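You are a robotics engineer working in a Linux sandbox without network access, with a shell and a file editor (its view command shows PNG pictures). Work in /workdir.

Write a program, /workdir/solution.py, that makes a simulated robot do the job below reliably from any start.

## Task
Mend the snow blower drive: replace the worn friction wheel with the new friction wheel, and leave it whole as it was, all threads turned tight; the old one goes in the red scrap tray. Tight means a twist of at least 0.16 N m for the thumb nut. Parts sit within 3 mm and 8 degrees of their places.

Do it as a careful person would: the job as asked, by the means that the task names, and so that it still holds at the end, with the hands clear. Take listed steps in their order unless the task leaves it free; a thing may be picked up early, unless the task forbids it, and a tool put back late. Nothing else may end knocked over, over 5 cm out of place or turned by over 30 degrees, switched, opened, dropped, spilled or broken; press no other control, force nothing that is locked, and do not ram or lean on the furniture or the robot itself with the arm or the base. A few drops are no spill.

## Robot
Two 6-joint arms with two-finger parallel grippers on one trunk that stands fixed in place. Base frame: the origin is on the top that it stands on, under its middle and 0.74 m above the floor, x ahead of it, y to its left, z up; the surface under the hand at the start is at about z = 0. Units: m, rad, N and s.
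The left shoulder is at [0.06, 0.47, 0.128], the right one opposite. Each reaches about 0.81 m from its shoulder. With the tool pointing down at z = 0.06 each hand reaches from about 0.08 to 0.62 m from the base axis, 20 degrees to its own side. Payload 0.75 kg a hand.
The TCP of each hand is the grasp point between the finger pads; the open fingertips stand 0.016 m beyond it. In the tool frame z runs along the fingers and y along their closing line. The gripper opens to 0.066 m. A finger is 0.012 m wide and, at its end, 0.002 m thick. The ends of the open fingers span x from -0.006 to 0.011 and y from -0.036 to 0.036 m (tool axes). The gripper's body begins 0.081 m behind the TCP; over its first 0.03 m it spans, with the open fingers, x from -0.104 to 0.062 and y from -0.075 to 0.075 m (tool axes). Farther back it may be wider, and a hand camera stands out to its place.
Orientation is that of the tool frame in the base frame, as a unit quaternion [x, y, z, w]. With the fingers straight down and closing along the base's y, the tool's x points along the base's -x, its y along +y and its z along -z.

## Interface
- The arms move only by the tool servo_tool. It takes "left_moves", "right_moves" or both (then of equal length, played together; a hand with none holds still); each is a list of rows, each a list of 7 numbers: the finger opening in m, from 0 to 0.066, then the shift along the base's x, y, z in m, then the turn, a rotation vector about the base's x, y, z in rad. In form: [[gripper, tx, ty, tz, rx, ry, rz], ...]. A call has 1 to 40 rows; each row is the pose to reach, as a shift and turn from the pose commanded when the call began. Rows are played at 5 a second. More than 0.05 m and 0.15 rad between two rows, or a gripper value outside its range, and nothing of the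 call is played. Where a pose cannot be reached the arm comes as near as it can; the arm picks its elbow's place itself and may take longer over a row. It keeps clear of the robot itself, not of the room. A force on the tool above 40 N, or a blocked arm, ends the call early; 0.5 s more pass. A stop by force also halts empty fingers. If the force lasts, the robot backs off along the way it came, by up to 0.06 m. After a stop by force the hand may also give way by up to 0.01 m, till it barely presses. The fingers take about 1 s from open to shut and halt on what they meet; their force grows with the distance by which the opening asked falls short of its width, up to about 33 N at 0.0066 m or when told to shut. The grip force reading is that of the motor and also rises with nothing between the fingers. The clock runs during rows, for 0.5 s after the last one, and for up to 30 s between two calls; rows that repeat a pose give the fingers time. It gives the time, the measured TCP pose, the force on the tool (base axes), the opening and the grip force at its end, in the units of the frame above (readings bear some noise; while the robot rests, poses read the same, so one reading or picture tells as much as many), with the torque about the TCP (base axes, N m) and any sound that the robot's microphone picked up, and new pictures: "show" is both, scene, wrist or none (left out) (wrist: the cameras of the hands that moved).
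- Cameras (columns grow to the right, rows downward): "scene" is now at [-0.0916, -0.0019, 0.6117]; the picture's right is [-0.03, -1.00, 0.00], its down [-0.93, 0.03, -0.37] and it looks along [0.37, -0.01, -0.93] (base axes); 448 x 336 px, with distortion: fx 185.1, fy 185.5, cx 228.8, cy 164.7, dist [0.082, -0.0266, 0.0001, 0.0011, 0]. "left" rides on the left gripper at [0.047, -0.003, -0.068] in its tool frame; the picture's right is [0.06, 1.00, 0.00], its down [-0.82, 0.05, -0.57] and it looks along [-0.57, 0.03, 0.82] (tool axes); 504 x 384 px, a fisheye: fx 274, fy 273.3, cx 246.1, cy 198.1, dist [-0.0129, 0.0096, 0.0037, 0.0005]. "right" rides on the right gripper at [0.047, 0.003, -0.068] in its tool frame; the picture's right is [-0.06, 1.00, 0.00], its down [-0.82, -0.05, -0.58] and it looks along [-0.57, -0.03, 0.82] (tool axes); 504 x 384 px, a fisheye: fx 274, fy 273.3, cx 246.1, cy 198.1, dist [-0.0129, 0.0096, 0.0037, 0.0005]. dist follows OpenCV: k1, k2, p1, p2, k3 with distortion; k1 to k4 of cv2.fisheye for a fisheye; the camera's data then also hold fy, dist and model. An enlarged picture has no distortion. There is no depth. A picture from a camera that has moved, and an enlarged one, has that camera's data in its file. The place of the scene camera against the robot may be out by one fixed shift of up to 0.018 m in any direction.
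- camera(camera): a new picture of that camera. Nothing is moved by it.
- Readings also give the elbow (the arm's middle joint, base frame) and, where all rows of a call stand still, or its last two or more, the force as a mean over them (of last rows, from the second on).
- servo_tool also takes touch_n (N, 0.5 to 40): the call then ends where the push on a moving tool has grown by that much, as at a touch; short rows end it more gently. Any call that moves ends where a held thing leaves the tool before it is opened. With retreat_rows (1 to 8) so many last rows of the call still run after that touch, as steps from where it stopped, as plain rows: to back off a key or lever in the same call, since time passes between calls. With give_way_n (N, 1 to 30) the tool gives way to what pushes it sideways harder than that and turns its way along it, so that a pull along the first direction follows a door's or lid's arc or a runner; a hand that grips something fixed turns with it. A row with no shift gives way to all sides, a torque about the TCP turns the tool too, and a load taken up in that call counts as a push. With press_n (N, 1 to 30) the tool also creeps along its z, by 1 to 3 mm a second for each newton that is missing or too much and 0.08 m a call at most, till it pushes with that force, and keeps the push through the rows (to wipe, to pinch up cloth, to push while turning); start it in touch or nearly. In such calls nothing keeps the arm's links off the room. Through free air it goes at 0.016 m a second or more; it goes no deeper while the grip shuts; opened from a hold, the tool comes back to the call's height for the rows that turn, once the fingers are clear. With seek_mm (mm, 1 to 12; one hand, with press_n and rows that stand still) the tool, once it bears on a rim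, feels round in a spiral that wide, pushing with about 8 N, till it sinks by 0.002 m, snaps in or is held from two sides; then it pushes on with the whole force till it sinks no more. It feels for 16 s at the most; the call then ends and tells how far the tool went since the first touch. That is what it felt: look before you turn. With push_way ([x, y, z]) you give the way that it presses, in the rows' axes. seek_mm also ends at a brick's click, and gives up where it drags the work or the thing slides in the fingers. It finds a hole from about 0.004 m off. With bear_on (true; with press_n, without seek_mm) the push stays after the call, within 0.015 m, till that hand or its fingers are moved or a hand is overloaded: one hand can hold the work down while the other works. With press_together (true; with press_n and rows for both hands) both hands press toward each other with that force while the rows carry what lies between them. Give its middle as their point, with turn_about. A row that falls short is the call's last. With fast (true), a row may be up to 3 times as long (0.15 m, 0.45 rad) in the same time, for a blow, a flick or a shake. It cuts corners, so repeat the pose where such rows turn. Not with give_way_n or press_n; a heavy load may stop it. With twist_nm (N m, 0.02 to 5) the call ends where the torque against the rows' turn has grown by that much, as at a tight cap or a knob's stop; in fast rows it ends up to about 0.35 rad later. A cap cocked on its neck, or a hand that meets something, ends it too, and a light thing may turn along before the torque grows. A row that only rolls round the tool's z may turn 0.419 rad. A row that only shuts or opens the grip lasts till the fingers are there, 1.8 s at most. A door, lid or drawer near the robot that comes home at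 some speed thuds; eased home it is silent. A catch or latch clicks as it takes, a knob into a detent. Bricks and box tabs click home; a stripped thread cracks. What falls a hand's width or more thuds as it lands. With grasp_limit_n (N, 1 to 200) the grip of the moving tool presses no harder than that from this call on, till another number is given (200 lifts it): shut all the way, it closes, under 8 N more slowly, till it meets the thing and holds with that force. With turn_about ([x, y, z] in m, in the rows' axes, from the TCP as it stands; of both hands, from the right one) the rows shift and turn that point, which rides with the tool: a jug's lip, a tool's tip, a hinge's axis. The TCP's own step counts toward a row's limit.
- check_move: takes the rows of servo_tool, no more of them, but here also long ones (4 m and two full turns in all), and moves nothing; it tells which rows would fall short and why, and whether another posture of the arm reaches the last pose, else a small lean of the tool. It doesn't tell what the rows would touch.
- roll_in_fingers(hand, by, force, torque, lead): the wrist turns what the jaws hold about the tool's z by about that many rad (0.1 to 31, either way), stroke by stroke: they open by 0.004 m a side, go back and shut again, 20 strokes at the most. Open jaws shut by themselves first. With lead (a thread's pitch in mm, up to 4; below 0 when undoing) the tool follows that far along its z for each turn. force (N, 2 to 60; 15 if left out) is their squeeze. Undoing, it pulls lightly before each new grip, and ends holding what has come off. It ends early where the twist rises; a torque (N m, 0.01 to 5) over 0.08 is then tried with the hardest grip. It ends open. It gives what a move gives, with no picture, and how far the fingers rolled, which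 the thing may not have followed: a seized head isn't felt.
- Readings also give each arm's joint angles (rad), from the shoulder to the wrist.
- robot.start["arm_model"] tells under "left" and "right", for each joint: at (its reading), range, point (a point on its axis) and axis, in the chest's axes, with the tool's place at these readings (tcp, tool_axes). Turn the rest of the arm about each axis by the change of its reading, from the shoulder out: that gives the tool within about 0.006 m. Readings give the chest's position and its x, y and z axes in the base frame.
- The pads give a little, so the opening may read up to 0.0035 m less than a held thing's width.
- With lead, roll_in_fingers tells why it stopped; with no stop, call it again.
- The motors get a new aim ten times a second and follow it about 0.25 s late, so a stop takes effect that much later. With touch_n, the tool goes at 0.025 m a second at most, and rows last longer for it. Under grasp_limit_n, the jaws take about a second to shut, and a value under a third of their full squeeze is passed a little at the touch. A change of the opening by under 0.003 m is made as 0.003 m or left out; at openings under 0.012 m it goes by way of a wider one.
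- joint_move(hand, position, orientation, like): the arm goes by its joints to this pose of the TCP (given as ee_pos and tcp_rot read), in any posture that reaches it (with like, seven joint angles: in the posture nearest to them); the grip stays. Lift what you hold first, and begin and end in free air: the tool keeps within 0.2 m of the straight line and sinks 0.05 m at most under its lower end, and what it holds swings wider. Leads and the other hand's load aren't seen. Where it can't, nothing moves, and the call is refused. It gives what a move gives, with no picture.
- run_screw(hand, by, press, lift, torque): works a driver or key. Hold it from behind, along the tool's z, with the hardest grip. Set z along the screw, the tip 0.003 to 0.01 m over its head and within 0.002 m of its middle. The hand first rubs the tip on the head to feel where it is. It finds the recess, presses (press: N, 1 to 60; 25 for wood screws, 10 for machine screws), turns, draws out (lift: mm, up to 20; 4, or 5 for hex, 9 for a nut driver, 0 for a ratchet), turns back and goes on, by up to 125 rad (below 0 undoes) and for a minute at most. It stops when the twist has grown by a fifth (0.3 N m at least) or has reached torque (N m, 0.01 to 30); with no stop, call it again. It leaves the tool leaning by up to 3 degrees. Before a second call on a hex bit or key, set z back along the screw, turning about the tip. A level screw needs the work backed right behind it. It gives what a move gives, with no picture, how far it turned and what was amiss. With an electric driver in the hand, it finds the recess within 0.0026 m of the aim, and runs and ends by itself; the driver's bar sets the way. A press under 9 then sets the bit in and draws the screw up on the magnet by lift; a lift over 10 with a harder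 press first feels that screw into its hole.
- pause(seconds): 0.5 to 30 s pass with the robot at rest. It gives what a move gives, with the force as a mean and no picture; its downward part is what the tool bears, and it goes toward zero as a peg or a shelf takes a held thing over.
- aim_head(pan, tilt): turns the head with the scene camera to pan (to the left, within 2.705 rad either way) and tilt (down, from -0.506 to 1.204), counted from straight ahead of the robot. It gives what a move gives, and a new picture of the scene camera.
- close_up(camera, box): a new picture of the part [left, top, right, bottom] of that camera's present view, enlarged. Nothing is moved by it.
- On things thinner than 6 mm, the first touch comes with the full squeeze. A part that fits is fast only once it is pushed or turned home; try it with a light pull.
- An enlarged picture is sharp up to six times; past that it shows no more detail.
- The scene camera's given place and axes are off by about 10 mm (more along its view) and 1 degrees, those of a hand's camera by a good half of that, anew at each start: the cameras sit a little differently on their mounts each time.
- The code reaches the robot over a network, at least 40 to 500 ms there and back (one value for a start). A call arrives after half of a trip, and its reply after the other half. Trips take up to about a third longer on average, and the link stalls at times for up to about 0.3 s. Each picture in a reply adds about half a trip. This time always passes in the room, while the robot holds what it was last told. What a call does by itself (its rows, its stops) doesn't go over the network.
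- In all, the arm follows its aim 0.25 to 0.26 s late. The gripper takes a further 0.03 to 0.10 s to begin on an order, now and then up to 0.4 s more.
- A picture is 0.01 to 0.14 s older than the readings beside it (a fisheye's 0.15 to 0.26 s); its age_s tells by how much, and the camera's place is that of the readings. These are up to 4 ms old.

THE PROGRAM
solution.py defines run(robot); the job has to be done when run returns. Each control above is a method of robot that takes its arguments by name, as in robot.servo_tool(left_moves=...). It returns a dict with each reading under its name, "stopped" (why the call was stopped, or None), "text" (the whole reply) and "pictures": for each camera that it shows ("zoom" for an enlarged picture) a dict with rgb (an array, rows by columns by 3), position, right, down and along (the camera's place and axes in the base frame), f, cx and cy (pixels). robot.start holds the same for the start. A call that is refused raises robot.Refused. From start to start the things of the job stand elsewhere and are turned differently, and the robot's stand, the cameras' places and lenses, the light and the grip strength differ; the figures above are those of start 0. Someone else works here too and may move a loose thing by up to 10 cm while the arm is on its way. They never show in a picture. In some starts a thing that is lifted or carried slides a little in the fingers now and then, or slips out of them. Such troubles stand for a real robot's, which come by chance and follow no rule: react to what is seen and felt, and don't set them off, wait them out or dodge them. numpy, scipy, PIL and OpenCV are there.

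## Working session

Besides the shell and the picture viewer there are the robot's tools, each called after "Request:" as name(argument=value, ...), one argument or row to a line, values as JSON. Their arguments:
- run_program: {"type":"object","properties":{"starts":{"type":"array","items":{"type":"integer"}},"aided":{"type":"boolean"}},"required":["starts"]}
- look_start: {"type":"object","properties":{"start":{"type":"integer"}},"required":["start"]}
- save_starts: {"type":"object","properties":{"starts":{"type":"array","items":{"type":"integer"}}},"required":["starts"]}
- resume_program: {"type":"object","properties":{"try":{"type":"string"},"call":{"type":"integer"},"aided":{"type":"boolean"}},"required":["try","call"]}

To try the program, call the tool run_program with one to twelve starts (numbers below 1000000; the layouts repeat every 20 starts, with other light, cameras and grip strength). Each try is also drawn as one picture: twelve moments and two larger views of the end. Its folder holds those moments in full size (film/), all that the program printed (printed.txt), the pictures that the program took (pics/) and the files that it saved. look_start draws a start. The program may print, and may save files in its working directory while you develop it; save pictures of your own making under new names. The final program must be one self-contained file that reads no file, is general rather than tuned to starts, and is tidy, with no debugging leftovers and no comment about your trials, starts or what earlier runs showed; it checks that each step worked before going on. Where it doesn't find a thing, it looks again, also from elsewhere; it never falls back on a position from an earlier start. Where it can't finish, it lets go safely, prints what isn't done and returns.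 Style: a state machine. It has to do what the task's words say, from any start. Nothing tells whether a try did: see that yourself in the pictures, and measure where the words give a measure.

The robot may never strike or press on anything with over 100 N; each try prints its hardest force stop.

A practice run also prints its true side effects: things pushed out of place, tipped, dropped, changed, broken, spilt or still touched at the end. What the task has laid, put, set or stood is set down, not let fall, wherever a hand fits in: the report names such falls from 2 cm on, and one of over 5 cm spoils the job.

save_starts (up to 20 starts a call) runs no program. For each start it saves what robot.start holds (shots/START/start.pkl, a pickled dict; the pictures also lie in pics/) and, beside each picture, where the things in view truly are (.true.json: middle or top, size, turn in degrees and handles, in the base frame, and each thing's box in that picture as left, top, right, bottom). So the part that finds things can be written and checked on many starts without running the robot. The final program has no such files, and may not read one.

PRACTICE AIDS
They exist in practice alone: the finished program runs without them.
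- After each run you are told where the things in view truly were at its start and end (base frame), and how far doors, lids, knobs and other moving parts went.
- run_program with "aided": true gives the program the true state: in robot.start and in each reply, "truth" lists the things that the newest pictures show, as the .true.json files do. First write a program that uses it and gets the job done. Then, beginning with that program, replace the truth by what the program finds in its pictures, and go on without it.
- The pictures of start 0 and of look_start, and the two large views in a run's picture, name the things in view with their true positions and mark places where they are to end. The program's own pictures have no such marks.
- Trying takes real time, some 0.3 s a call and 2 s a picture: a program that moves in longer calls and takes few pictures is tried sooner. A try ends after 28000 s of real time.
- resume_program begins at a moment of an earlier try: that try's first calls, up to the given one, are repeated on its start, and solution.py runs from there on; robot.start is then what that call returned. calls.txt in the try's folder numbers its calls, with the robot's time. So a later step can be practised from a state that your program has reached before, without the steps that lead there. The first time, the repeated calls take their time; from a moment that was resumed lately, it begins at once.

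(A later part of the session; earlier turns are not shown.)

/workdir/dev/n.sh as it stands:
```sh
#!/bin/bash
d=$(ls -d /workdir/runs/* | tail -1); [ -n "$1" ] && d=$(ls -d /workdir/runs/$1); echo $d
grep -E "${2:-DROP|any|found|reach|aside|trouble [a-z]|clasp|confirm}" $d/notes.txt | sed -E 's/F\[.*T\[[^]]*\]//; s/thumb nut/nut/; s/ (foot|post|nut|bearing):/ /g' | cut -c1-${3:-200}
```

```bash
cd /workdir/dev; ls; wc -l p*.py; ./n.sh 055_start79 "." 200 | tail -n 80
```

```text
__pycache__
a1.py
a2.py
a3.py
a4.py
ba.py
ba2.py
bak1
bak2
bak3
build.sh
crop.py
dev_tail.py
devtools.py
final.sh
final_v1.py
final_v2.py
fing.py
g2.py
g3.py
geo.py
h.py
je.py
jr.py
lib.py
mounts.pkl
mv.py
n.sh
old_p3_hand.py
old_p4_job.py
p0_head.py
p1_vision.py
p2_parts.py
p3_hand.py
p4_bench.py
p5_job.py
p6_rescue.py
p7_job.py
pv.py
resid.py
room.py
seed.py
show.py
sv.py
t1.py
t10.py
t11.py
t12.py
t13.py
t14.py
t15.py
t16.py
t17.py
t18.py
t19.py
t2.py
t20.py
t21.py
t22.py
t23.py
t24.py
t25.py
t3.py
t4.py
t5.py
t6.py
t7.py
t8.py
t9.py
v.py
x1.py
x2.py
x3.py
x4.py
x5.py
x6.py
x7.py
x8.py
x9.py
xbase.py
    9 p0_head.py
  383 p1_vision.py
   87 p2_parts.py
  371 p3_hand.py
  367 p4_bench.py
  355 p5_job.py
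  183 p6_rescue.py
  180 p7_job.py
    7 pv.py
 1942 total
960 any r 1.00 1.00 1.00 1.00 x[-3.5,-0.1,1.0,2.0,4.1,-0.0] n82 mid[334.5,-295.1,17.5] tilt80 dir-2 [([0.326, -0.296, 0.012], 85.0, 77)]
960 found nut astray [334.5,-295.1,17.5] tilt 80 raised 0.0 [([0.326, -0.296, 0.012], 85.0, 77)]
960 state === RECOVER t=1518 wall=271
961 state === RETRIEVE t=1520 wall=272
961 reach nut right hd 0 lean -30 cost 4.2
964 any r 0.96 0.92 0.90 0.97 x[1.6,0.4,0.7,-0.0,-4.0,0.0] n68 mid[336.0,-296.9,16.1] tilt76 dir-2 [([0.326, -0.296, 0.012], 85.0, 77)]
966 any r 0.90 0.92 0.95 0.83 x[0.9,1.0,-0.2,0.1,0.1,0.0] n68 mid[336.1,-295.8,15.2] tilt76 dir-2 [([0.326, -0.296, 0.012], 85.0, 77)]
971 lower [0.4,-0.0] [1.1,-0.1,0.3,-0.0]   w43.0  
972 clasp nut [341.4,-296.4,20.9]  w25.2   [([0.326, -0.297, 0.012], 84.0, 78)]
973 aside nut [340.0,-285.0,26.0] hd 0 lean 46 cost 1.0
979 lower [0.9,-0.4] [45.2,-0.2,-0.5,-0.1] u-2.2  w25.2 row 15 (right hand): TOUCH 
980 lower [1.0,0.1] [45.1,-0.3,-0.5,0.1] u-2.3  w25.2 row 4 (right hand): TOUCH 
982 release nut [333.0,-285.6,29.8]  w43.3   [([0.346, -0.292, 0.017], 77.0, 0)]
983 state === RECOVER t=1555 wall=283
985 state === SEARCH t=1558 wall=284
988 any r 0.97 0.58 1.00 1.00 x[3.1,1.5,-3.2,-2.7,3.4,-0.0] n61 mid[346.5,-289.8,22.8] tilt4 dir38 [([0.346, -0.292, 0.017], 77.0, 0)]
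988 found nut lying [346.5,-289.8,22.8] tilt 4 raised 0.0 [([0.346, -0.292, 0.017], 77.0, 0)]
988 state === RECOVER t=1562 wall=286
989 state === SCREW_NUTS t=1564 wall=286
989 plan nut right lean 0 cost 4.3 hd 100->140 end [0.289,-0.096,0.063]
993 see r 1.00 1.00 1.00 x[1.6,0.2,-1.2,0.0,0.0,0.0] at[474.5,-215.8,-1.2] yaw-0.1 [([0.474, -0.217, 0.017], -109.0, 0)]
997 see r 1.00 0.00 1.00 1.00 x[0.6,0.4,0.9,-0.0,-0.0,-0.0] at[475.1,-215.4,0.9] yaw-0.1 [([0.474, -0.217, 0.017], -109.0, 0)]
1004 clasp nut [475.1,-214.1,35.5]  w25.2   [([0.475, -0.217, 0.017], -109.0, 0)]
1007 held r 1.00 0.58 1.00 x[-0.1,-0.0,-0.1,-0.1,1.5,0.0] pad[-0.2,-0.0,0.4] axis[-2.2,-0.1]
1013 DROP 9 nut seat [0.288,-0.099] 0.123 
1013 state === RECOVER t=1600 wall=298
1014 state === SEARCH t=1601 wall=298
1017 drive r 1.00 collar:0.82 plate:0.81 rim:0.70 shaft:0.71 stud:0.93 tyre:1.00 x[-0.4,-0.0,-0.0,0.1,-0.1,-0.1] err[1.5,-0.4,-3.4,-0.6,1.0,2.8] z182 hd64
1017 any r 0.21 0.29 0.00 x[4.0,-0.2,-0.7,0.9,1.1,0.0] n52 mid[281.9,-107.5,87.0] tilt23 dir-122 [([0.286, -0.115, 0.068], -83.0, 77)]
1017 any r 1.00 0.92 1.00 1.00 x[0.1,-0.2,-0.2,-1.1,1.4,-0.0] n68 mid[275.8,-115.3,71.7] tilt78 dir-159 [([0.286, -0.115, 0.068], -83.0, 77)]
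1017 found nut astray [275.8,-115.3,71.7] tilt 78 raised 0.0 [([0.286, -0.115, 0.068], -83.0, 77)]
1017 state === RECOVER t=1605 wall=300
1018 state === RETRIEVE t=1606 wall=300
1018 reach nut right hd -180 lean -30 cost 8.1
1023 any r 0.93 0.75 0.95 0.97 x[1.4,-1.2,0.3,-1.4,0.1,0.0] n69 mid[272.6,-111.2,70.5] tilt78 dir-157 [([0.286, -0.115, 0.068], -83.0, 77)]
1026 any r 0.99 0.83 1.00 1.00 x[-0.4,0.4,0.3,-0.2,-0.4,-0.0] n68 mid[272.7,-111.5,70.9] tilt78 dir-157 [([0.286, -0.115, 0.068], -83.0, 77)]
1031 trouble the right hand was stopped on its way: stopped in row 3 (right hand): the force on the tool passed its limit at 46 N (the readings are from after the stop); the commanded pose is now the 
1031 trouble #  w43.0 row 3 (right hand): the force on the tool passed its limit at 46 N (th ['stops so far: 1, the hardest at 46 N']
1031 trouble [('new frict', [0.24, -0.1, 0.062], 0), ('clamp pla', [0.24, -0.101, 0.061], 0), ('nut', [0.286, -0.115, 0.068], 77), ('thumb nut', [0.352, -0.218, 0.017], 0), ('thumb nut', [0.346, -0.29
1031 state === RECOVER t=1625 wall=306
1033 state === RETRIEVE t=1628 wall=307
1033 reach nut right hd -170 lean -30 cost 12.8
1036 any r 0.94 0.67 1.00 0.97 x[0.8,0.0,0.3,-0.4,0.8,0.0] n68 mid[272.7,-111.2,70.2] tilt78 dir-157 [([0.286, -0.115, 0.068], -83.0, 77)]
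1042 any r 0.90 0.67 1.00 0.89 x[-0.5,0.0,0.6,-0.2,-0.2,-0.0] n68 mid[272.4,-111.4,70.9] tilt78 dir-157 [([0.286, -0.115, 0.068], -83.0, 77)]
1045 trouble the right hand was stopped on its way: stopped in row 2 (right hand): the force on the tool passed its limit at 46 N (the readings are from after the stop); the commanded pose is now the 
1045 trouble #  w43.0 row 2 (right hand): the force on the tool passed its limit at 46 N (th ['stops so far: 2, the hardest at 46 N']
1045 trouble [('new frict', [0.24, -0.1, 0.062], 0), ('clamp pla', [0.24, -0.101, 0.061], 0), ('nut', [0.286, -0.115, 0.068], 77), ('thumb nut', [0.352, -0.218, 0.017], 0), ('thumb nut', [0.346, -0.29
1045 state === RECOVER t=1644 wall=312
1047 state === RETRIEVE t=1647 wall=312
1047 reach nut right hd 10 lean -0 cost 13.3
1053 any r 0.97 0.92 1.00 0.94 x[0.1,-1.6,1.4,2.6,0.2,0.0] n67 mid[276.3,-115.4,71.2] tilt78 dir-159 [([0.286, -0.115, 0.068], -83.0, 77)]
1055 any r 0.98 0.92 1.00 0.97 x[-0.3,0.0,0.5,0.3,-0.1,-0.0] n65 mid[276.0,-115.4,71.6] tilt78 dir-160 [([0.286, -0.115, 0.068], -83.0, 77)]
1059 lower [-0.0,0.5] [3.4,-0.0,-0.1,-0.4]   w43.0 row 7 (right hand): TOUCH ['stops so far: 2, the hardest at 46 N']
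1060 lower [0.5,1.5] [3.5,0.2,-0.2,-0.4]   w42.8  ['stops so far: 2, the hardest at 46 N']
1062 clasp nut [277.9,-113.2,83.1]  w25.6  ['stops so far: 2, the hardest at 46 N'] [([0.286, -0.115, 0.068], -85.0, 77)]
1063 aside nut [275.0,-325.0,14.0] hd -40 lean -2 cost 2.7
1068 lower [-0.1,1.0] [42.9,-0.2,0.3,0.2] u10.4  w25.6 row 12 (right hand): TOUCH ['stops so far: 2, the hardest at 46 N']
1069 lower [0.2,1.2] [42.9,-0.1,0.3,0.2] u10.4  w25.6 row 3 (right hand): TOUCH ['stops so far: 2, the hardest at 46 N']
1071 release nut [274.6,-328.8,28.1]  w43.7  ['stops so far: 2, the hardest at 46 N'] [([0.28, -0.338, 0.012], -146.0, 77)]
1072 state === RECOVER t=1686 wall=331
1074 state === SEARCH t=1690 wall=332
1076 any r 1.00 1.00 1.00 1.00 x[-0.3,3.3,-0.2,-15.6,0.2,0.0] n70 mid[273.3,-330.5,14.1] tilt77 dir136 [([0.28, -0.338, 0.012], -146.0, 77)]
1076 found nut astray [273.3,-330.5,14.1] tilt 77 raised 0.0 [([0.28, -0.338, 0.012], -146.0, 77)]
1076 state === RECOVER t=1693 wall=334
1077 state === RETRIEVE t=1694 wall=334
1077 reach nut right hd 140 lean -30 cost 5.0
1081 any r 0.99 0.92 1.00 0.97 x[-1.3,0.8,0.8,-2.3,-1.3,0.0] n68 mid[272.8,-324.9,15.6] tilt76 dir139 [([0.28, -0.338, 0.012], -146.0, 77)]
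1083 any r 0.99 0.92 1.00 0.97 x[0.6,0.9,0.5,-0.1,0.2,-0.0] n68 mid[271.8,-325.0,15.1] tilt76 dir139 [([0.28, -0.338, 0.012], -146.0, 77)]
1088 lower [-0.1,0.7] [0.4,0.2,-0.4,0.0]   w43.7  ['stops so far: 2, the hardest at 46 N']
1089 clasp nut [267.2,-320.6,21.4]  w25.2  ['stops so far: 2, the hardest at 46 N'] [([0.281, -0.337, 0.012], -145.0, 77)]
1090 aside nut [415.0,-185.0,26.0] hd 70 lean 46 cost 0.8
1097 lower [2.7,2.1] [46.1,0.7,-0.4,-0.2] u-2.5  w25.2 row 14 (right hand): TOUCH ['stops so far: 2, the hardest at 46 N']
1098 lower [4.5,2.6] [46.5,0.9,-0.8,-0.2] u-2.1  w25.2 row 4 (right hand): TOUCH ['stops so far: 2, the hardest at 46 N']
1100 release nut [414.9,-188.6,30.7]  w43.3  ['stops so far: 2, the hardest at 46 N'] [([0.42, -0.18, 0.017], 115.0, 0)]
1101 state === RECOVER t=1734 wall=347
1103 state === SEARCH t=1737 wall=348
1106 any r 0.97 0.50 1.00 1.00 x[0.7,1.0,-2.9,-3.0,3.4,-0.0] n60 mid[420.1,-177.3,23.1] tilt5 dir41 [([0.42, -0.18, 0.017], 115.0, 0)]
1106 found nut lying [420.1,-177.3,23.1] tilt 5 raised 0.0 [([0.42, -0.18, 0.017], 115.0, 0)]
1106 state === RECOVER t=1741 wall=350
1107 state === SCREW_NUTS t=1742 wall=350
```

```bash
cd /workdir/dev; ./final.sh; wc ../solution.py; sed -n 1,400p ../solution.py
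```

```text
1905 ../solution.py
unused: ['fit_bearing', 'fit_plate', 'fit_wheel', 'give_up', 'inspect', 'lift_plate', 'pull_bearing', 'push_bearing', 'recover', 'retrieve', 'scrap_wheel', 'screw_nuts', 'survey', 'undo_nuts']
ends {'hand'}
 1905 11249 90572 ../solution.py
"""Replaces the worn friction wheel of a snow blower drive.

The drive is a stack on an upright shaft: friction wheel, clamp plate, three thumb nuts on studs, ball bearing.
The program takes the stack apart from the top, parks the parts at free places on the table, sets the worn wheel
down in the scrap tray and builds the stack up again round the new wheel. `Job` is the state machine.

Things are found by fitting their outlines to the edges in the pictures. The motors' readings are some millimetres
and degrees off, so each hand learns its error from what its camera sees, and makes the last of the way by touch.
"""
from collections import Counter
from contextlib import suppress
from enum import Enum
from itertools import chain, islice

import cv2
import numpy as np
from scipy.spatial.transform import Rotation

MM = 1e-3
DEG = np.pi / 180
UP = np.array([0.0, 0.0, 1.0])


# ---------------------------------------------------------------- rigid motions

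def pose(rot=None, at=(0, 0, 0)):
    T = np.eye(4)
    if rot is not None:
        T[:3, :3] = rot
    T[:3, 3] = at
    return T


def inverse(T):
    return pose(T[:3, :3].T, -T[:3, :3].T @ T[:3, 3])


def turn(vector):
    return Rotation.from_rotvec(vector).as_matrix()


def rotvec(T):
    return Rotation.from_matrix(T[:3, :3]).as_rotvec()


def onto(a, b):
    """The least turn that takes direction a to direction b."""
    axis = np.cross(a, b)
    return turn(unit(axis) * np.arctan2(norm(axis), a @ b))


def carry(T, points):
    return np.asarray(points, float) @ T[:3, :3].T + T[:3, 3]


def motion(x):
    return pose(turn(x[3:]), x[:3])


def flat(at, yaw=0.0):
    return pose(turn(UP * yaw), at)


def yaw_of(T):
    return np.arctan2(T[1, 0], T[0, 0])


def tilt_of(T):
    return np.arccos(np.clip(T[2, 2], -1, 1))


def moved(T, shift):
    return pose(T[:3, :3], T[:3, 3] + shift)


def difference(A, B):
    """The shift and the turn (base axes) that take pose B to pose A."""
    return np.r_[A[:3, 3] - B[:3, 3], rotvec(A[:3, :3] @ B[:3, :3].T)]


def displaced(T, x):
    return pose(turn(x[3:]) @ T[:3, :3], T[:3, 3] + x[:3])


def wrap(angle, period=2 * np.pi):
    return (angle + period / 2) % period - period / 2


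def norm(v):
    return np.linalg.norm(v, axis=-1)


def unit(v):
    return v / (norm(v)[..., None] + 1e-12)


# ---------------------------------------------------------------- pictures

class View:
    """A picture with its camera. `place` is the camera's pose in the base frame."""

    def __init__(self, picture):
        self.rgb = picture['rgb']
        axes = np.array([picture['right'], picture['down'], picture['along']], float).T
        self.place = pose(Rotation.from_matrix(axes).as_matrix(), picture['position'])
        self.f = np.array([picture['f'], picture.get('fy', picture['f'])])
        self.c = np.array([picture['cx'], picture['cy']])
        self.model = picture.get('model')
        self.dist = np.array(picture.get('dist', np.zeros(5)), float)
        self.fingers = None
        self.cues = {}

    def pixels(self, points):
        """Projects points given in the camera's frame."""
        xy, z, k = points[..., :2], points[..., 2:], self.dist
        if self.model == 'fisheye':
            r = norm(xy)[..., None] + 1e-12
            a = np.arctan2(r, z)
            b = a * a
            q = xy / r * a * (1 + b * (k[0] + b * (k[1] + b * (k[2] + b * k[3]))))
        else:
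            q = xy / np.maximum(z, 1e-4)
            if self.model:
                b = np.minimum((q * q).sum(-1, keepdims=True), 2.5)
                q = q * (1 + b * (k[0] + b * k[1]) + 2 * (q @ k[[3, 2]])[..., None]) + b * k[[3, 2]]
        return q * self.f + self.c

    def rays(self, uv):
        """Directions, in the base frame, in which these pixels look."""
        uv = np.asarray(uv, float).reshape(-1, 1, 2)
        K = np.array([[self.f[0], 0, self.c[0]], [0, self.f[1], self.c[1]], [0, 0, 1]])
        if self.model == 'fisheye':
            q = cv2.fisheye.undistortPoints(uv, K, self.dist[:4])
        else:
            q = cv2.undistortPoints(uv, K, self.dist)
        return unit(np.c_[q.reshape(-1, 2), np.ones(len(q))]) @ self.place[:3, :3].T

    def project(self, points):
        return self.pixels(carry(inverse(self.place), points))

    def on_level(self, uv, z):
        d, eye = self.rays(uv), self.place[:3, 3]
        return eye + d * ((z - eye[2]) / np.minimum(d[:, 2], -1e-3))[:, None]

    def shows(self, points):
        """Which points (base frame) lie inside the picture and not behind the hand's own fingers."""
        local = carry(inverse(self.place), points)
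        uv = self.pixels(local)
        size = np.array(self.rgb.shape[1::-1])
        seen = (local[..., 2] > 0.01) & (uv > 4).all(-1) & (uv < size - 5).all(-1)
        if self.fingers is not None:
            for planes in self.fingers:
                seen &= (unit(local) @ planes.T < -0.012).any(-1)
        return seen

    def cue(self, name):
        """The picture as one number a pixel: how light, red, blue or golden it is."""
        if name not in self.cues:
            r, g, b = cv2.split(cv2.GaussianBlur(self.rgb.astype(np.float32), (0, 0), 0.7))
            around = cv2.GaussianBlur(r + g + b + 90, (0, 0), 6 if self.model == 'fisheye' else 1)
            self.cues[name] = {'light': lambda: np.sqrt((r + g + b) / 3 + 4) / 6,
                               'red': lambda: 2.5 * (r - g) / around,
                               'blue': lambda: 2.5 * (b - r) / around,
                               'gold': lambda: 3.5 * (g - b) / around}[name]()
        return self.cues[name]

    def sample(self, name, uv):
        uv = uv.astype(np.float32)
        return cv2.remap(self.cue(name), uv[..., 0], uv[..., 1], cv2.INTER_LINEAR,
                         borderMode=cv2.BORDER_REPLICATE)


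CUES = ('light', 'red', 'blue', 'gold')
EDGE = np.dtype([('at', float, 3), ('along', float, 3), ('out', float, 3), ('cue', int), ('sign', int),
                 ('rank', int), ('side', int), ('tag', 'U8')])
NEAR, FAR = 1, -1


def edge(at, along, out, cue, sign, rank=0, side=0, tag=''):
    """Points of an outline. sign is +1 where the cue falls outward, -1 where it rises, 0 for either.
    Rank 0 is used to find a thing, higher ranks only to refine; some edges show only on one side."""
    e = np.zeros(len(at), EDGE)
    e['at'], e['along'], e['out'] = at, along, out
    e['cue'], e['sign'], e['rank'], e['side'], e['tag'] = CUES.index(cue), sign, rank, side, tag
    return e


def ring(radius, z, cue, sign, rank=0, side=0, at=(0, 0), tag='', bevel=0):
    """A level circle; lengths in mm. `bevel` is +1 for the upper rim of a body seen from all sides, -1 the lower."""
    a = np.linspace(0, 2 * np.pi, int(np.clip(3 * radius, 24, 120)), endpoint=False)
    out = np.c_[np.cos(a), np.sin(a), 0 * a]
    return edge((np.r_[at, z] + radius * out) * MM, np.cross(UP, out), unit(out + bevel * UP),
                cue, sign, rank, side, tag)


def line(a, b, out, count, cue, sign, rank=0, side=0, tag=''):
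    """A straight edge; lengths in mm."""
    a, b = np.array(a, float), np.array(b, float)
    share = (np.arange(count)[:, None] + 1) / (count + 1)
    return edge((a + (b - a) * share) * MM, unit(b - a), out, cue, sign, rank, side, tag)


class Shape:
    """What can be seen of a thing: its edges, the upright tubes (x, y, bore, radius, foot, top; mm)
    that make up its body, and the posts (x, y, radius, foot, top, cue, sign, rank) whose sides show."""

    def __init__(self, edges=(), tubes=(), posts=()):
        self.edges = np.concatenate([np.zeros(0, EDGE), *edges])
        self.tubes, self.posts = list(tubes), list(posts)

    def __add__(self, other):
        return Shape([self.edges, other.edges], self.tubes + other.tubes, self.posts + other.posts)

    def shifted(self, x, y, z):
        edges = self.edges.copy()
        edges['at'] += np.array([x, y, z]) * MM
        return Shape([edges], [(a + x, b + y, c, d, e + z, f + z) for a, b, c, d, e, f in self.tubes],
                     [(a + x, b + y, c, d + z, e + z, *rest) for a, b, c, d, e, *rest in self.posts])

    def without(self, *tags):
        return Shape([self.edges[~np.isin(self.edges['tag'], tags)]], self.tubes, self.posts)

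    def hides(self, points, eye):
        """Which points the body hides from the eye (all in the shape's frame)."""
        hidden = np.zeros(len(points), bool)
        d = eye - points
        rise = np.where(np.abs(d[:, 2]) < 1e-9, 1e-9, d[:, 2])
        skin = 0.2 * MM
        for x, y, bore, radius, foot, top in np.reshape(self.tubes, (-1, 6)) * MM:
            ends = (np.array([[foot + skin], [top - skin]]) - points[:, 2]) / rise
            t0, t1 = np.clip(np.sort(ends, axis=0), 0, 1)
            q = points[:, :2] - (x, y)
            nearest = np.clip(-(q * d[:, :2]).sum(1) / (norm(d[:, :2]) ** 2 + 1e-12), t0, t1)
            r0, r1, least = (norm(q + d[:, :2] * t[:, None]) for t in (t0, t1, nearest))
            hidden |= (t1 > t0) & (least < radius - skin) & (np.maximum(r0, r1) > (bore + skin) * (bore > 0))
        return hidden

    def outline(self, eye):
        """The edges that can be seen from the eye (in the shape's frame)."""
        edges = [self.edges]
        for x, y, radius, foot, top, cue, sign, rank in self.posts:
            to_eye = eye[:2] / MM - (x, y)
            if norm(to_eye) > 1.5 * radius:
                for side in (-1, 1):
                    a = np.arctan2(to_eye[1], to_eye[0]) + side * np.arccos(radius / norm(to_eye))
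                    out = np.array([np.cos(a), np.sin(a), 0])
                    edges.append(line((x, y, foot) + radius * out, (x, y, top) + radius * out, out,
                                      int(np.clip(top - foot, 4, 20) // 1.5), cue, sign, rank, tag='post'))
        e = np.concatenate(edges)
        to_eye = eye - e['at']
        e = e[e['side'] * to_eye[:, 2] * (to_eye * e['out'])[:, :2].sum(1) >= 0]
        return e[~self.hides(e['at'], eye)]


def seen_edges(view, shape, T, others=()):
    """The edges of a shape at pose T that the picture should show; `others` are (shape, pose) in the way."""
    eye = view.place[:3, 3]
    e = shape.outline(carry(inverse(T), eye))
    points = carry(T, e['at'])
    keep = view.shows(points)
    for other, place in others:
        keep &= ~other.hides(carry(inverse(place), points), carry(inverse(place), eye))
    return e[keep]


def measure(view, e, T, reach):
    """Looks across each expected edge for the real one; gives its pixel, the normal and whether it was found."""
    uv = view.project(carry(T, e['at']))
    along = unit(view.project(carry(T, e['at'] + 1e-4 * e['along'])) - uv)
    normal = along[:, ::-1] * (1, -1)
    normal *= np.sign(((view.project(carry(T, e['at'] + 1e-4 * e['out'])) - uv) * normal).sum(1))[:, None]
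    t = np.arange(-int(2 * reach) - 3, int(2 * reach) + 4) / 2
    profile = np.zeros((len(e), len(t)))
    for cue in np.unique(e['cue']):
        k = e['cue'] == cue
        profile[k] = view.sample(CUES[cue], uv[k, None] + normal[k, None] * t[:, None])
    step, t = (profile[:, :-4] - profile[:, 4:]) / 2, t[2:-2]
    step = np.where(e['sign'][:, None] == 0, np.abs(step), step * e['sign'][:, None])
    peak = (step[:, 1:-1] >= step[:, :-2]) & (step[:, 1:-1] >= step[:, 2:])
    best = np.argmax((step * (1 - 0.4 * (t / reach) ** 2))[:, 1:-1] * peak, axis=1) + 1
    a, b, c = (step[np.arange(len(e)), best + i] for i in (-1, 0, 1))
    found = (b > 0.02) & (b >= a) & (b >= c)
    offset = t[best] + 0.25 * (a - c) / np.minimum(a - 2 * b + c, -1e-6)
    return uv + normal * (offset * found)[:, None], normal, found


class Fit:
    """Moves a shape from a guessed pose until its edges lie on those in one or more pictures.

    `spread` is how far the guess may be off: shifts and turns in the frame `pivot`.
    `slack` is how far (m) an edge may lie from its guessed place."""

    def __init__(self, views, shapes, guess, spread, pivot=None, slack=0.006, others=()):
        views, shapes = (x if isinstance(x, list) else [x] for x in (views, shapes))
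        pivot = guess if pivot is None else pivot
        self.place = lambda x: pivot @ motion(x) @ inverse(pivot) @ guess
        prior = np.diag(1 / np.square(spread))
        x = np.zeros(6)
        centre = carry(guess, shapes[0].edges['at'].mean(0))
        zoom = views[0].f[0] / norm(centre - views[0].place[:3, 3])
        finest = max(2.0, 0.0009 * zoom)
        reaches = [max(3.0, slack * zoom)]
        while reaches[-1] > finest:
            reaches.append(max(finest, reaches[-1] * 0.62))
        for reach in reaches + [finest]:
            rank = 0 if reach > 3.5 * finest else 1 if reach > 1.5 * finest else 2
            sets = []
            for view, shape in zip(views, shapes):
                e = seen_edges(view, shape, self.place(x), others)
                e = e[e['rank'] <= rank]
                if len(e):
                    sets.append((view, e, *measure(view, e, self.place(x), reach)))
            if not sets:
                break
            found = np.concatenate([s[4] for s in sets])
            for scale in np.array([0.6, 0.3, 0.22]) * reach:
                r = self.misses(sets, x)
                J = np.array([self.misses(sets, x + h) - r for h in 1e-6 * np.eye(6)]).T * 1e6
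                weighted = J.T * found / (scale ** 2 + r ** 2) / 4
                x = x - np.linalg.solve(weighted @ J + prior, weighted @ r + prior @ x)
        self.x, self.pose = x, self.place(x)
        self.edges, self.hit = np.zeros(0, EDGE), np.zeros(0, bool)
        if sets:
            self.edges = np.concatenate([s[1] for s in sets])
            self.hit = found & (np.abs(self.misses(sets, x)) < 0.75 * finest)

    def misses(self, sets, x):
        T = self.place(x)
        return np.concatenate([((view.project(carry(T, e['at'])) - uv) * normal).sum(1)
                               for view, e, uv, normal, _ in sets])

    def share(self, tag=None, least=12):
        """The share of the main edges, or of those with a tag, that were found where they belong."""
        k = self.edges['rank'] == 0 if tag is None else self.edges['tag'] == tag
        return self.hit[k].sum() / max(k.sum(), least)


def best_fit(fits):
    """The first good one of some fits, else the best."""
    tried = []
    for fit in fits:
        tried.append(fit)
        if fit.share() > 0.7:
            break
    return max(tried, key=Fit.share)


def contrast(view, e, points, width):
    """For each row of points (base frame) of the edges e, from -1 to 1: how well the picture bears them out."""
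    inner, outer = (view.project(points + s * width * e['out']) for s in (-1, 1))
    seen = view.shows(points)
    score = np.zeros(points.shape[:-1])
    for cue in np.unique(e['cue']):
        k = e['cue'] == cue
        score[:, k] = view.sample(CUES[cue], inner[:, k]) - view.sample(CUES[cue], outer[:, k])
    score = np.where(e['sign'] == 0, np.abs(score) * 2, score * e['sign'])
    return (np.clip(score / 0.3, -1, 1) * seen).sum(1) / np.maximum(seen.sum(1), 0.6 * len(e))


def search(view, shape, guess, span, step, yaws=(0.0,), count=3):
    """Tries a shape at level shifts (and yaws) from a guessed pose; gives the best (score, pose) pairs."""
    ticks = np.arange(-span, span + step / 2, step)
    shifts = np.stack(np.meshgrid(ticks, ticks, [0.0]), -1).reshape(-1, 3)
    shifts = shifts[norm(shifts) <= span + step]
    found = []
    for yaw in yaws:
        T = guess @ flat((0, 0, 0), yaw)
        e = shape.outline(carry(inverse(T), view.place[:3, 3]))
        e = e[e['rank'] == 0]
        e = e[::len(e) // 70 + 1]
        e['out'] = e['out'] @ T[:3, :3].T
        points = carry(T, e['at'])
        scores = np.concatenate([contrast(view, e, points + part[:, None], 0.8 * step)
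                                 for part in np.array_split(shifts, len(shifts) // 3000 + 1)])
        found += [(scores[i], moved(T, shifts[i])) for i in np.argsort(-scores)[:40 * count]]
    best = []
    for score, T in sorted(found, key=lambda f: -f[0]):
        if len(best) < count and all(norm((T - other)[:3, 3]) > 4 * step for _, other in best):
            best.append((score, T))
    return best


def turn_to_holes(view, shape, T):
    """The pose T of a disc with three holes, turned so that they lie where the picture shows them."""
    holes = shape.edges[shape.edges['tag'] == 'hole']
    turned = [T @ flat((0, 0, 0), yaw) for yaw in np.arange(-60, 60, 1.5) * DEG]
    scores = []
    for place in turned:
        e = holes.copy()
        e['out'] = e['out'] @ place[:3, :3].T
        scores.append(contrast(view, e, carry(place, e['at'])[None], 1.2 * MM)[0])
    return turned[np.argmax(scores)]


# ---------------------------------------------------------------- the parts (mm, each from its own underside)

THIRD = 2 * np.pi / 3
STUDS = [(50 * np.cos(k * THIRD), 50 * np.sin(k * THIRD)) for k in range(3)]
```

Request:
run_program(
  starts=[100,101,102,103,104,105,106,107,108,109,110,111],
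)

```text
start 100: the program ran to its end; ended at 1464 s after 865 calls; force stops 0; side effects: none; picture: runs/056_start100/film.png
truly, at the start (base frame, m): new friction wheel middle [0.067, -0.276, 0.012], turned 172.0 degrees; clamp plate middle [0.29, -0.1, 0.061], turned -90.0 degrees; thumb nut middle [0.34, -0.1, 0.073], turned -90.0 degrees; thumb nut middle [0.265, -0.057, 0.073], turned -90.0 degrees; thumb nut middle [0.265, -0.143, 0.073], turned -90.0 degrees; ball bearing middle [0.29, -0.1, 0.111], turned -90.0 degrees; worn friction wheel middle [0.29, -0.1, 0.062], turned -90.0 degrees; scrap top [0.28, 0.17, 0.004], turned -90.0 degrees; red scrap tray middle [0.28, 0.17, 0.013], turned -90.0 degrees; leaflet middle [0.534, 0.114, 0.133], turned -82.0 degrees
truly, at the end (base frame, m): new friction wheel middle [0.29, -0.1, 0.062], turned -90.0 degrees; clamp plate middle [0.289, -0.101, 0.061], turned -90.0 degrees; thumb nut middle [0.34, -0.1, 0.073], turned -159.0 degrees; thumb nut middle [0.265, -0.057, 0.073], turned -174.0 degrees; thumb nut middle [0.265, -0.143, 0.073], turned -127.0 degrees; ball bearing middle [0.29, -0.1, 0.111], turned -172.0 degrees; worn friction wheel middle [0.283, 0.169, 0.016], turned -68.0 degrees; scrap top [0.28, 0.17, 0.004], turned -90.0 degrees; red scrap tray middle [0.28, 0.17, 0.013], turned -90.0 degrees
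While trying to put the bearing on: the bearing has moved.
The new friction wheel is on, the drive is whole and tight, and the worn wheel is in the scrap tray.

start 101: the program ran to its end; ended at 1603 s after 868 calls; force stops 0; side effects: none; picture: runs/056_start101/film.png
truly, at the start (base frame, m): new friction wheel middle [0.189, -0.258, 0.012], turned 61.0 degrees; clamp plate middle [0.29, 0.0, 0.061], turned -90.0 degrees; thumb nut middle [0.34, 0.0, 0.073], turned -90.0 degrees; thumb nut middle [0.265, 0.043, 0.073], turned -90.0 degrees; thumb nut middle [0.265, -0.043, 0.073], turned -90.0 degrees; ball bearing middle [0.29, 0.0, 0.111], turned -90.0 degrees; worn friction wheel middle [0.29, 0.0, 0.062], turned -90.0 degrees; scrap top [0.28, 0.27, 0.004], turned -90.0 degrees; leaflet middle [0.517, 0.139, 0.133], turned -87.0 degrees; red scrap tray middle [0.28, 0.27, 0.013], turned -90.0 degrees
truly, at the end (base frame, m): 
While trying to pull the bearing off: the bearing slipped out of the fingers.
While trying to put the bearing on: the bearing slipped out of the fingers.
The new friction wheel is on, the drive is whole and tight, and the worn wheel is in the scrap tray.

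start 102: the program ran to its end; ended at 1759 s after 839 calls; force stops 0; side effects: none; picture: runs/056_start102/film.png
truly, at the start (base frame, m): new friction wheel middle [0.423, -0.23, 0.012], turned -14.0 degrees; clamp plate middle [0.29, -0.05, 0.061], turned -90.0 degrees; thumb nut middle [0.34, -0.05, 0.073], turned -90.0 degrees; thumb nut middle [0.265, -0.007, 0.073], turned -90.0 degrees; thumb nut middle [0.265, -0.093, 0.073], turned -90.0 degrees; ball bearing middle [0.29, -0.05, 0.111], turned -90.0 degrees; worn friction wheel middle [0.29, -0.05, 0.062], turned -90.0 degrees; scrap top [0.28, 0.22, 0.004], turned -90.0 degrees; leaflet middle [0.522, 0.105, 0.133], turned -82.0 degrees; red scrap tray middle [0.28, 0.22, 0.013], turned -90.0 degrees
truly, at the end (base frame, m): new friction wheel middle [0.29, -0.05, 0.062], turned 31.0 degrees; clamp plate middle [0.291, -0.051, 0.061], turned -90.0 degrees; thumb nut middle [0.34, -0.05, 0.073], turned -90.0 degrees; thumb nut middle [0.265, -0.007, 0.073], turned -158.0 degrees; thumb nut middle [0.265, -0.093, 0.073], turned -121.0 degrees; ball bearing middle [0.29, -0.05, 0.111], turned -90.0 degrees; worn friction wheel middle [0.278, 0.219, 0.016], turned -111.0 degrees; scrap top [0.28, 0.22, 0.004], turned -90.0 degrees; red scrap tray middle [0.28, 0.22, 0.013], turned -90.0 degrees
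The new friction wheel is on, the drive is whole and tight, and the worn wheel is in the scrap tray.

start 103: the program ran to its end; ended at 1586 s after 855 calls; force stops 0; side effects: none; picture: runs/056_start103/film.png
truly, at the start (base frame, m): new friction wheel middle [0.183, -0.149, 0.012], turned -76.0 degrees; clamp plate middle [0.34, -0.1, 0.061], turned -90.0 degrees; thumb nut middle [0.39, -0.1, 0.073], turned -90.0 degrees; thumb nut middle [0.315, -0.057, 0.073], turned -90.0 degrees; thumb nut middle [0.315, -0.143, 0.073], turned -90.0 degrees; ball bearing middle [0.34, -0.1, 0.111], turned -90.0 degrees; worn friction wheel middle [0.34, -0.1, 0.062], turned -90.0 degrees; scrap top [0.33, 0.17, 0.004], turned -90.0 degrees; red scrap tray middle [0.33, 0.17, 0.013], turned -90.0 degrees; leaflet middle [0.554, 0.122, 0.133], turned -94.0 degrees
truly, at the end (base frame, m): new friction wheel middle [0.34, -0.101, 0.062], turned 29.0 degrees; clamp plate middle [0.34, -0.1, 0.061], turned -91.0 degrees; thumb nut middle [0.39, -0.1, 0.073], turned -162.0 degrees; thumb nut middle [0.315, -0.057, 0.073], turned -150.0 degrees; thumb nut middle [0.315, -0.143, 0.073], turned -136.0 degrees; ball bearing middle [0.34, -0.1, 0.111], turned -91.0 degrees; worn friction wheel middle [0.323, 0.167, 0.016], turned -84.0 degrees; scrap top [0.33, 0.17, 0.004], turned -90.0 degrees; red scrap tray middle [0.33, 0.17, 0.013], turned -90.0 degrees
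The new friction wheel is on, the drive is whole and tight, and the worn wheel is in the scrap tray.

start 104: the program ran to its end; ended at 1465 s after 849 calls; force stops 0; side effects: none; picture: runs/056_start104/film.png
truly, at the start (base frame, m): new friction wheel middle [0.192, -0.284, 0.012], turned -155.0 degrees; clamp plate middle [0.24, 0.0, 0.061], turned -90.0 degrees; thumb nut middle [0.29, 0.0, 0.073], turned -90.0 degrees; thumb nut middle [0.215, 0.043, 0.073], turned -90.0 degrees; thumb nut middle [0.215, -0.043, 0.073], turned -90.0 degrees; ball bearing middle [0.24, 0.0, 0.111], turned -90.0 degrees; worn friction wheel middle [0.24, 0.0, 0.062], turned -90.0 degrees; scrap top [0.23, 0.27, 0.004], turned -90.0 degrees; leaflet middle [0.463, 0.149, 0.133], turned -88.0 degrees; red scrap tray middle [0.23, 0.27, 0.013], turned -90.0 degrees
truly, at the end (base frame, m): new friction wheel middle [0.24, -0.001, 0.062], turned -90.0 degrees; clamp plate middle [0.24, 0.0, 0.061], turned -90.0 degrees; thumb nut middle [0.29, 0.0, 0.073], turned 149.0 degrees; thumb nut middle [0.215, 0.043, 0.073], turned -110.0 degrees; thumb nut middle [0.215, -0.043, 0.073], turned -96.0 degrees; ball bearing middle [0.24, 0.0, 0.111], turned -90.0 degrees; worn friction wheel middle [0.231, 0.272, 0.016], turned -109.0 degrees; scrap top [0.23, 0.27, 0.004], turned -90.0 degrees; red scrap tray middle [0.23, 0.27, 0.013], turned -90.0 degrees; leaflet middle [0.463, 0.149, 0.133], turned -88.0 degrees
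The new friction wheel is on, the drive is whole and tight, and the worn wheel is in the scrap tray.

start 105: the program ran to its end; ended at 1739 s after 861 calls; force stops 0; side effects: none; picture: runs/056_start105/film.png
truly, at the start (base frame, m): new friction wheel middle [0.147, -0.174, 0.012], turned -158.0 degrees; clamp plate middle [0.29, 0.05, 0.061], turned -90.0 degrees; thumb nut middle [0.34, 0.05, 0.073], turned -90.0 degrees; thumb nut middle [0.265, 0.093, 0.073], turned -90.0 degrees; thumb nut middle [0.265, 0.007, 0.073], turned -90.0 degrees; ball bearing middle [0.29, 0.05, 0.111], turned -90.0 degrees; worn friction wheel middle [0.29, 0.05, 0.062], turned -90.0 degrees; scrap top [0.28, 0.32, 0.004], turned -90.0 degrees; red scrap tray middle [0.28, 0.32, 0.013], turned -90.0 degrees; leaflet middle [0.552, 0.269, 0.133], turned -89.0 degrees
truly, at the end (base frame, m): new friction wheel middle [0.29, 0.05, 0.062], turned 150.0 degrees; clamp plate middle [0.29, 0.05, 0.061], turned -91.0 degrees; thumb nut middle [0.34, 0.05, 0.073], turned -28.0 degrees; thumb nut middle [0.265, 0.093, 0.073], turned -127.0 degrees; thumb nut middle [0.265, 0.007, 0.073], turned -88.0 degrees; ball bearing middle [0.29, 0.05, 0.111], turned -90.0 degrees; worn friction wheel middle [0.281, 0.32, 0.016], turned -109.0 degrees; scrap top [0.28, 0.32, 0.004], turned -90.0 degrees; red scrap tray middle [0.28, 0.32, 0.013], turned -90.0 degrees; leaflet middle [0.552, 0.269, 0.133], turned -89.0 degrees
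The new friction wheel is on, the drive is whole and tight, and the worn wheel is in the scrap tray.

start 106: the program ran to its end; ended at 1578 s after 883 calls; force stops 0; side effects: none; picture: runs/056_start106/film.png
truly, at the start (base frame, m): new friction wheel middle [0.193, -0.207, 0.012], turned -52.0 degrees; clamp plate middle [0.24, 0.0, 0.061], turned -90.0 degrees; thumb nut middle [0.29, 0.0, 0.073], turned -90.0 degrees; thumb nut middle [0.215, 0.043, 0.073], turned -90.0 degrees; thumb nut middle [0.215, -0.043, 0.073], turned -90.0 degrees; ball bearing middle [0.24, 0.0, 0.111], turned -90.0 degrees; worn friction wheel middle [0.24, 0.0, 0.062], turned -90.0 degrees; scrap top [0.23, 0.27, 0.004], turned -90.0 degrees; leaflet middle [0.483, 0.251, 0.133], turned -86.0 degrees; red scrap tray middle [0.23, 0.27, 0.013], turned -90.0 degrees
truly, at the end (base frame, m): new friction wheel middle [0.239, 0.0, 0.062], turned -90.0 degrees; clamp plate middle [0.24, 0.0, 0.061], turned -89.0 degrees; thumb nut middle [0.29, 0.0, 0.073], turned -157.0 degrees; thumb nut middle [0.215, 0.043, 0.073], turned 5.0 degrees; thumb nut middle [0.215, -0.043, 0.073], turned -106.0 degrees; ball bearing middle [0.24, 0.0, 0.111], turned -93.0 degrees; worn friction wheel middle [0.228, 0.272, 0.016], turned -99.0 degrees; scrap top [0.23, 0.27, 0.004], turned -90.0 degrees; red scrap tray middle [0.23, 0.27, 0.013], turned -90.0 degrees; leaflet middle [0.483, 0.251, 0.133], turned -86.0 degrees
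The new friction wheel is on, the drive is whole and tight, and the worn wheel is in the scrap tray.

start 107: the program ran to its end; ended at 1855 s after 903 calls; force stops 0; side effects: none; picture: runs/056_start107/film.png
truly, at the start (base frame, m): new friction wheel middle [0.236, -0.288, 0.012], turned 33.0 degrees; clamp plate middle [0.29, 0.0, 0.061], turned -90.0 degrees; thumb nut middle [0.34, 0.0, 0.073], turned -90.0 degrees; thumb nut middle [0.265, 0.043, 0.073], turned -90.0 degrees; thumb nut middle [0.265, -0.043, 0.073], turned -90.0 degrees; ball bearing middle [0.29, 0.0, 0.111], turned -90.0 degrees; worn friction wheel middle [0.29, 0.0, 0.062], turned -90.0 degrees; scrap top [0.28, 0.27, 0.004], turned -90.0 degrees; leaflet middle [0.507, 0.214, 0.133], turned -86.0 degrees; red scrap tray middle [0.28, 0.27, 0.013], turned -90.0 degrees
truly, at the end (base frame, m): new friction wheel middle [0.29, -0.001, 0.062], turned 150.0 degrees; clamp plate middle [0.29, -0.001, 0.061], turned -90.0 degrees; thumb nut middle [0.34, 0.0, 0.073], turned -86.0 degrees; thumb nut middle [0.265, 0.043, 0.073], turned -128.0 degrees; thumb nut middle [0.265, -0.043, 0.073], turned -98.0 degrees; ball bearing middle [0.29, 0.0, 0.111], turned -92.0 degrees; worn friction wheel middle [0.275, 0.267, 0.016], turned -131.0 degrees; scrap top [0.28, 0.27, 0.004], turned -90.0 degrees; red scrap tray middle [0.28, 0.27, 0.013], turned -90.0 degrees; leaflet middle [0.507, 0.214, 0.133], turned -86.0 degrees
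The new friction wheel is on, the drive is whole and tight, and the worn wheel is in the scrap tray.

start 108: the program ran to its end; ended at 1631 s after 866 calls; force stops 0; side effects: none; picture: runs/056_start108/film.png
truly, at the start (base frame, m): new friction wheel middle [0.335, -0.183, 0.012], turned -32.0 degrees; clamp plate middle [0.19, -0.05, 0.061], turned -90.0 degrees; thumb nut middle [0.24, -0.05, 0.073], turned -90.0 degrees; thumb nut middle [0.165, -0.007, 0.073], turned -90.0 degrees; thumb nut middle [0.165, -0.093, 0.073], turned -90.0 degrees; ball bearing middle [0.19, -0.05, 0.111], turned -90.0 degrees; worn friction wheel middle [0.19, -0.05, 0.062], turned -90.0 degrees; scrap top [0.18, 0.22, 0.004], turned -90.0 degrees; leaflet middle [0.425, 0.247, 0.133], turned -81.0 degrees; red scrap tray middle [0.18, 0.22, 0.013], turned -90.0 degrees
truly, at the end (base frame, m): new friction wheel middle [0.19, -0.051, 0.062], turned 29.0 degrees; clamp plate middle [0.19, -0.05, 0.061], turned -90.0 degrees; thumb nut middle [0.24, -0.05, 0.073], turned 108.0 degrees; thumb nut middle [0.165, -0.007, 0.073], turned -84.0 degrees; thumb nut middle [0.165, -0.093, 0.073], turned -116.0 degrees; ball bearing middle [0.19, -0.05, 0.111], turned -90.0 degrees; worn friction wheel middle [0.18, 0.222, 0.016], turned -159.0 degrees; scrap top [0.18, 0.22, 0.004], turned -90.0 degrees; leaflet middle [0.425, 0.247, 0.133], turned -81.0 degrees; red scrap tray middle [0.18, 0.22, 0.013], turned -90.0 degrees
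The new friction wheel is on, the drive is whole and tight, and the worn wheel is in the scrap tray.

start 109: the program ran to its end; ended at 1552 s after 865 calls; force stops 0; side effects: none; picture: runs/056_start109/film.png
truly, at the start (base frame, m): new friction wheel middle [0.207, -0.291, 0.012], turned -125.0 degrees; clamp plate middle [0.29, 0.05, 0.061], turned -90.0 degrees; thumb nut middle [0.34, 0.05, 0.073], turned -90.0 degrees; thumb nut middle [0.265, 0.093, 0.073], turned -90.0 degrees; thumb nut middle [0.265, 0.007, 0.073], turned -90.0 degrees; ball bearing middle [0.29, 0.05, 0.111], turned -90.0 degrees; worn friction wheel middle [0.29, 0.05, 0.062], turned -90.0 degrees; scrap top [0.28, 0.32, 0.004], turned -90.0 degrees; red scrap tray middle [0.28, 0.32, 0.013], turned -90.0 degrees; leaflet middle [0.54, 0.291, 0.133], turned -89.0 degrees
truly, at the end (base frame, m): new friction wheel middle [0.29, 0.05, 0.062], turned 31.0 degrees; clamp plate middle [0.29, 0.05, 0.061], turned 30.0 degrees; thumb nut middle [0.34, 0.05, 0.073], turned 26.0 degrees; thumb nut middle [0.265, 0.093, 0.073], turned -129.0 degrees; thumb nut middle [0.265, 0.007, 0.073], turned -108.0 degrees; ball bearing middle [0.29, 0.05, 0.111], turned -90.0 degrees; worn friction wheel middle [0.278, 0.317, 0.016], turned -111.0 degrees; scrap top [0.28, 0.32, 0.004], turned -90.0 degrees; red scrap tray middle [0.28, 0.32, 0.013], turned -90.0 degrees; leaflet middle [0.54, 0.291, 0.133], turned -89.0 degrees
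The new friction wheel is on, the drive is whole and tight, and the worn wheel is in the scrap tray.

start 110: the program ran to its end; ended at 1517 s after 877 calls; force stops 0; side effects: none; picture: runs/056_start110/film.png
truly, at the start (base frame, m): new friction wheel middle [0.088, -0.245, 0.012], turned 174.0 degrees; clamp plate middle [0.24, 0.0, 0.061], turned -90.0 degrees; thumb nut middle [0.29, 0.0, 0.073], turned -90.0 degrees; thumb nut middle [0.215, 0.043, 0.073], turned -90.0 degrees; thumb nut middle [0.215, -0.043, 0.073], turned -90.0 degrees; ball bearing middle [0.24, 0.0, 0.111], turned -90.0 degrees; worn friction wheel middle [0.24, 0.0, 0.062], turned -90.0 degrees; scrap top [0.23, 0.27, 0.004], turned -90.0 degrees; leaflet middle [0.478, 0.259, 0.133], turned -87.0 degrees; red scrap tray middle [0.23, 0.27, 0.013], turned -90.0 degrees
truly, at the end (base frame, m): new friction wheel middle [0.24, 0.0, 0.062], turned 149.0 degrees; clamp plate middle [0.24, 0.001, 0.061], turned -90.0 degrees; thumb nut middle [0.29, 0.0, 0.073], turned 178.0 degrees; thumb nut middle [0.215, 0.043, 0.073], turned -143.0 degrees; thumb nut middle [0.215, -0.043, 0.073], turned -105.0 degrees; ball bearing middle [0.24, 0.0, 0.111], turned -91.0 degrees; worn friction wheel middle [0.231, 0.272, 0.016], turned -98.0 degrees; scrap top [0.23, 0.27, 0.004], turned -90.0 degrees; red scrap tray middle [0.23, 0.27, 0.013], turned -90.0 degrees; leaflet middle [0.478, 0.259, 0.133], turned -87.0 degrees
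The new friction wheel is on, the drive is whole and tight, and the worn wheel is in the scrap tray.

start 111: the program ran to its end; ended at 1546 s after 886 calls; force stops 0; side effects: none; picture: runs/056_start111/film.png
truly, at the start (base frame, m): new friction wheel middle [0.218, -0.355, 0.012], turned -75.0 degrees; clamp plate middle [0.24, 0.0, 0.061], turned -90.0 degrees; thumb nut middle [0.29, 0.0, 0.073], turned -90.0 degrees; thumb nut middle [0.215, 0.043, 0.073], turned -90.0 degrees; thumb nut middle [0.215, -0.043, 0.073], turned -90.0 degrees; ball bearing middle [0.24, 0.0, 0.111], turned -90.0 degrees; worn friction wheel middle [0.24, 0.0, 0.062], turned -90.0 degrees; scrap top [0.23, 0.27, 0.004], turned -90.0 degrees; red scrap tray middle [0.23, 0.27, 0.013], turned -90.0 degrees; leaflet middle [0.503, 0.316, 0.133], turned -89.0 degrees
truly, at the end (base frame, m): new friction wheel middle [0.24, 0.0, 0.062], turned -90.0 degrees; clamp plate middle [0.24, 0.0, 0.061], turned -90.0 degrees; thumb nut middle [0.29, 0.0, 0.073], turned 171.0 degrees; thumb nut middle [0.215, 0.043, 0.073], turned 34.0 degrees; thumb nut middle [0.215, -0.043, 0.073], turned -114.0 degrees; ball bearing middle [0.24, 0.0, 0.111], turned -88.0 degrees; worn friction wheel middle [0.227, 0.268, 0.016], turned -93.0 degrees; scrap top [0.23, 0.27, 0.004], turned -90.0 degrees; leaflet middle [0.503, 0.316, 0.133], turned -89.0 degrees; red scrap tray middle [0.23, 0.27, 0.013], turned -90.0 degrees
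While trying to put the clamp plate on: the clamp plate slipped out of the fingers.
The new friction wheel is on, the drive is whole and tight, and the worn wheel is in the scrap tray.
```

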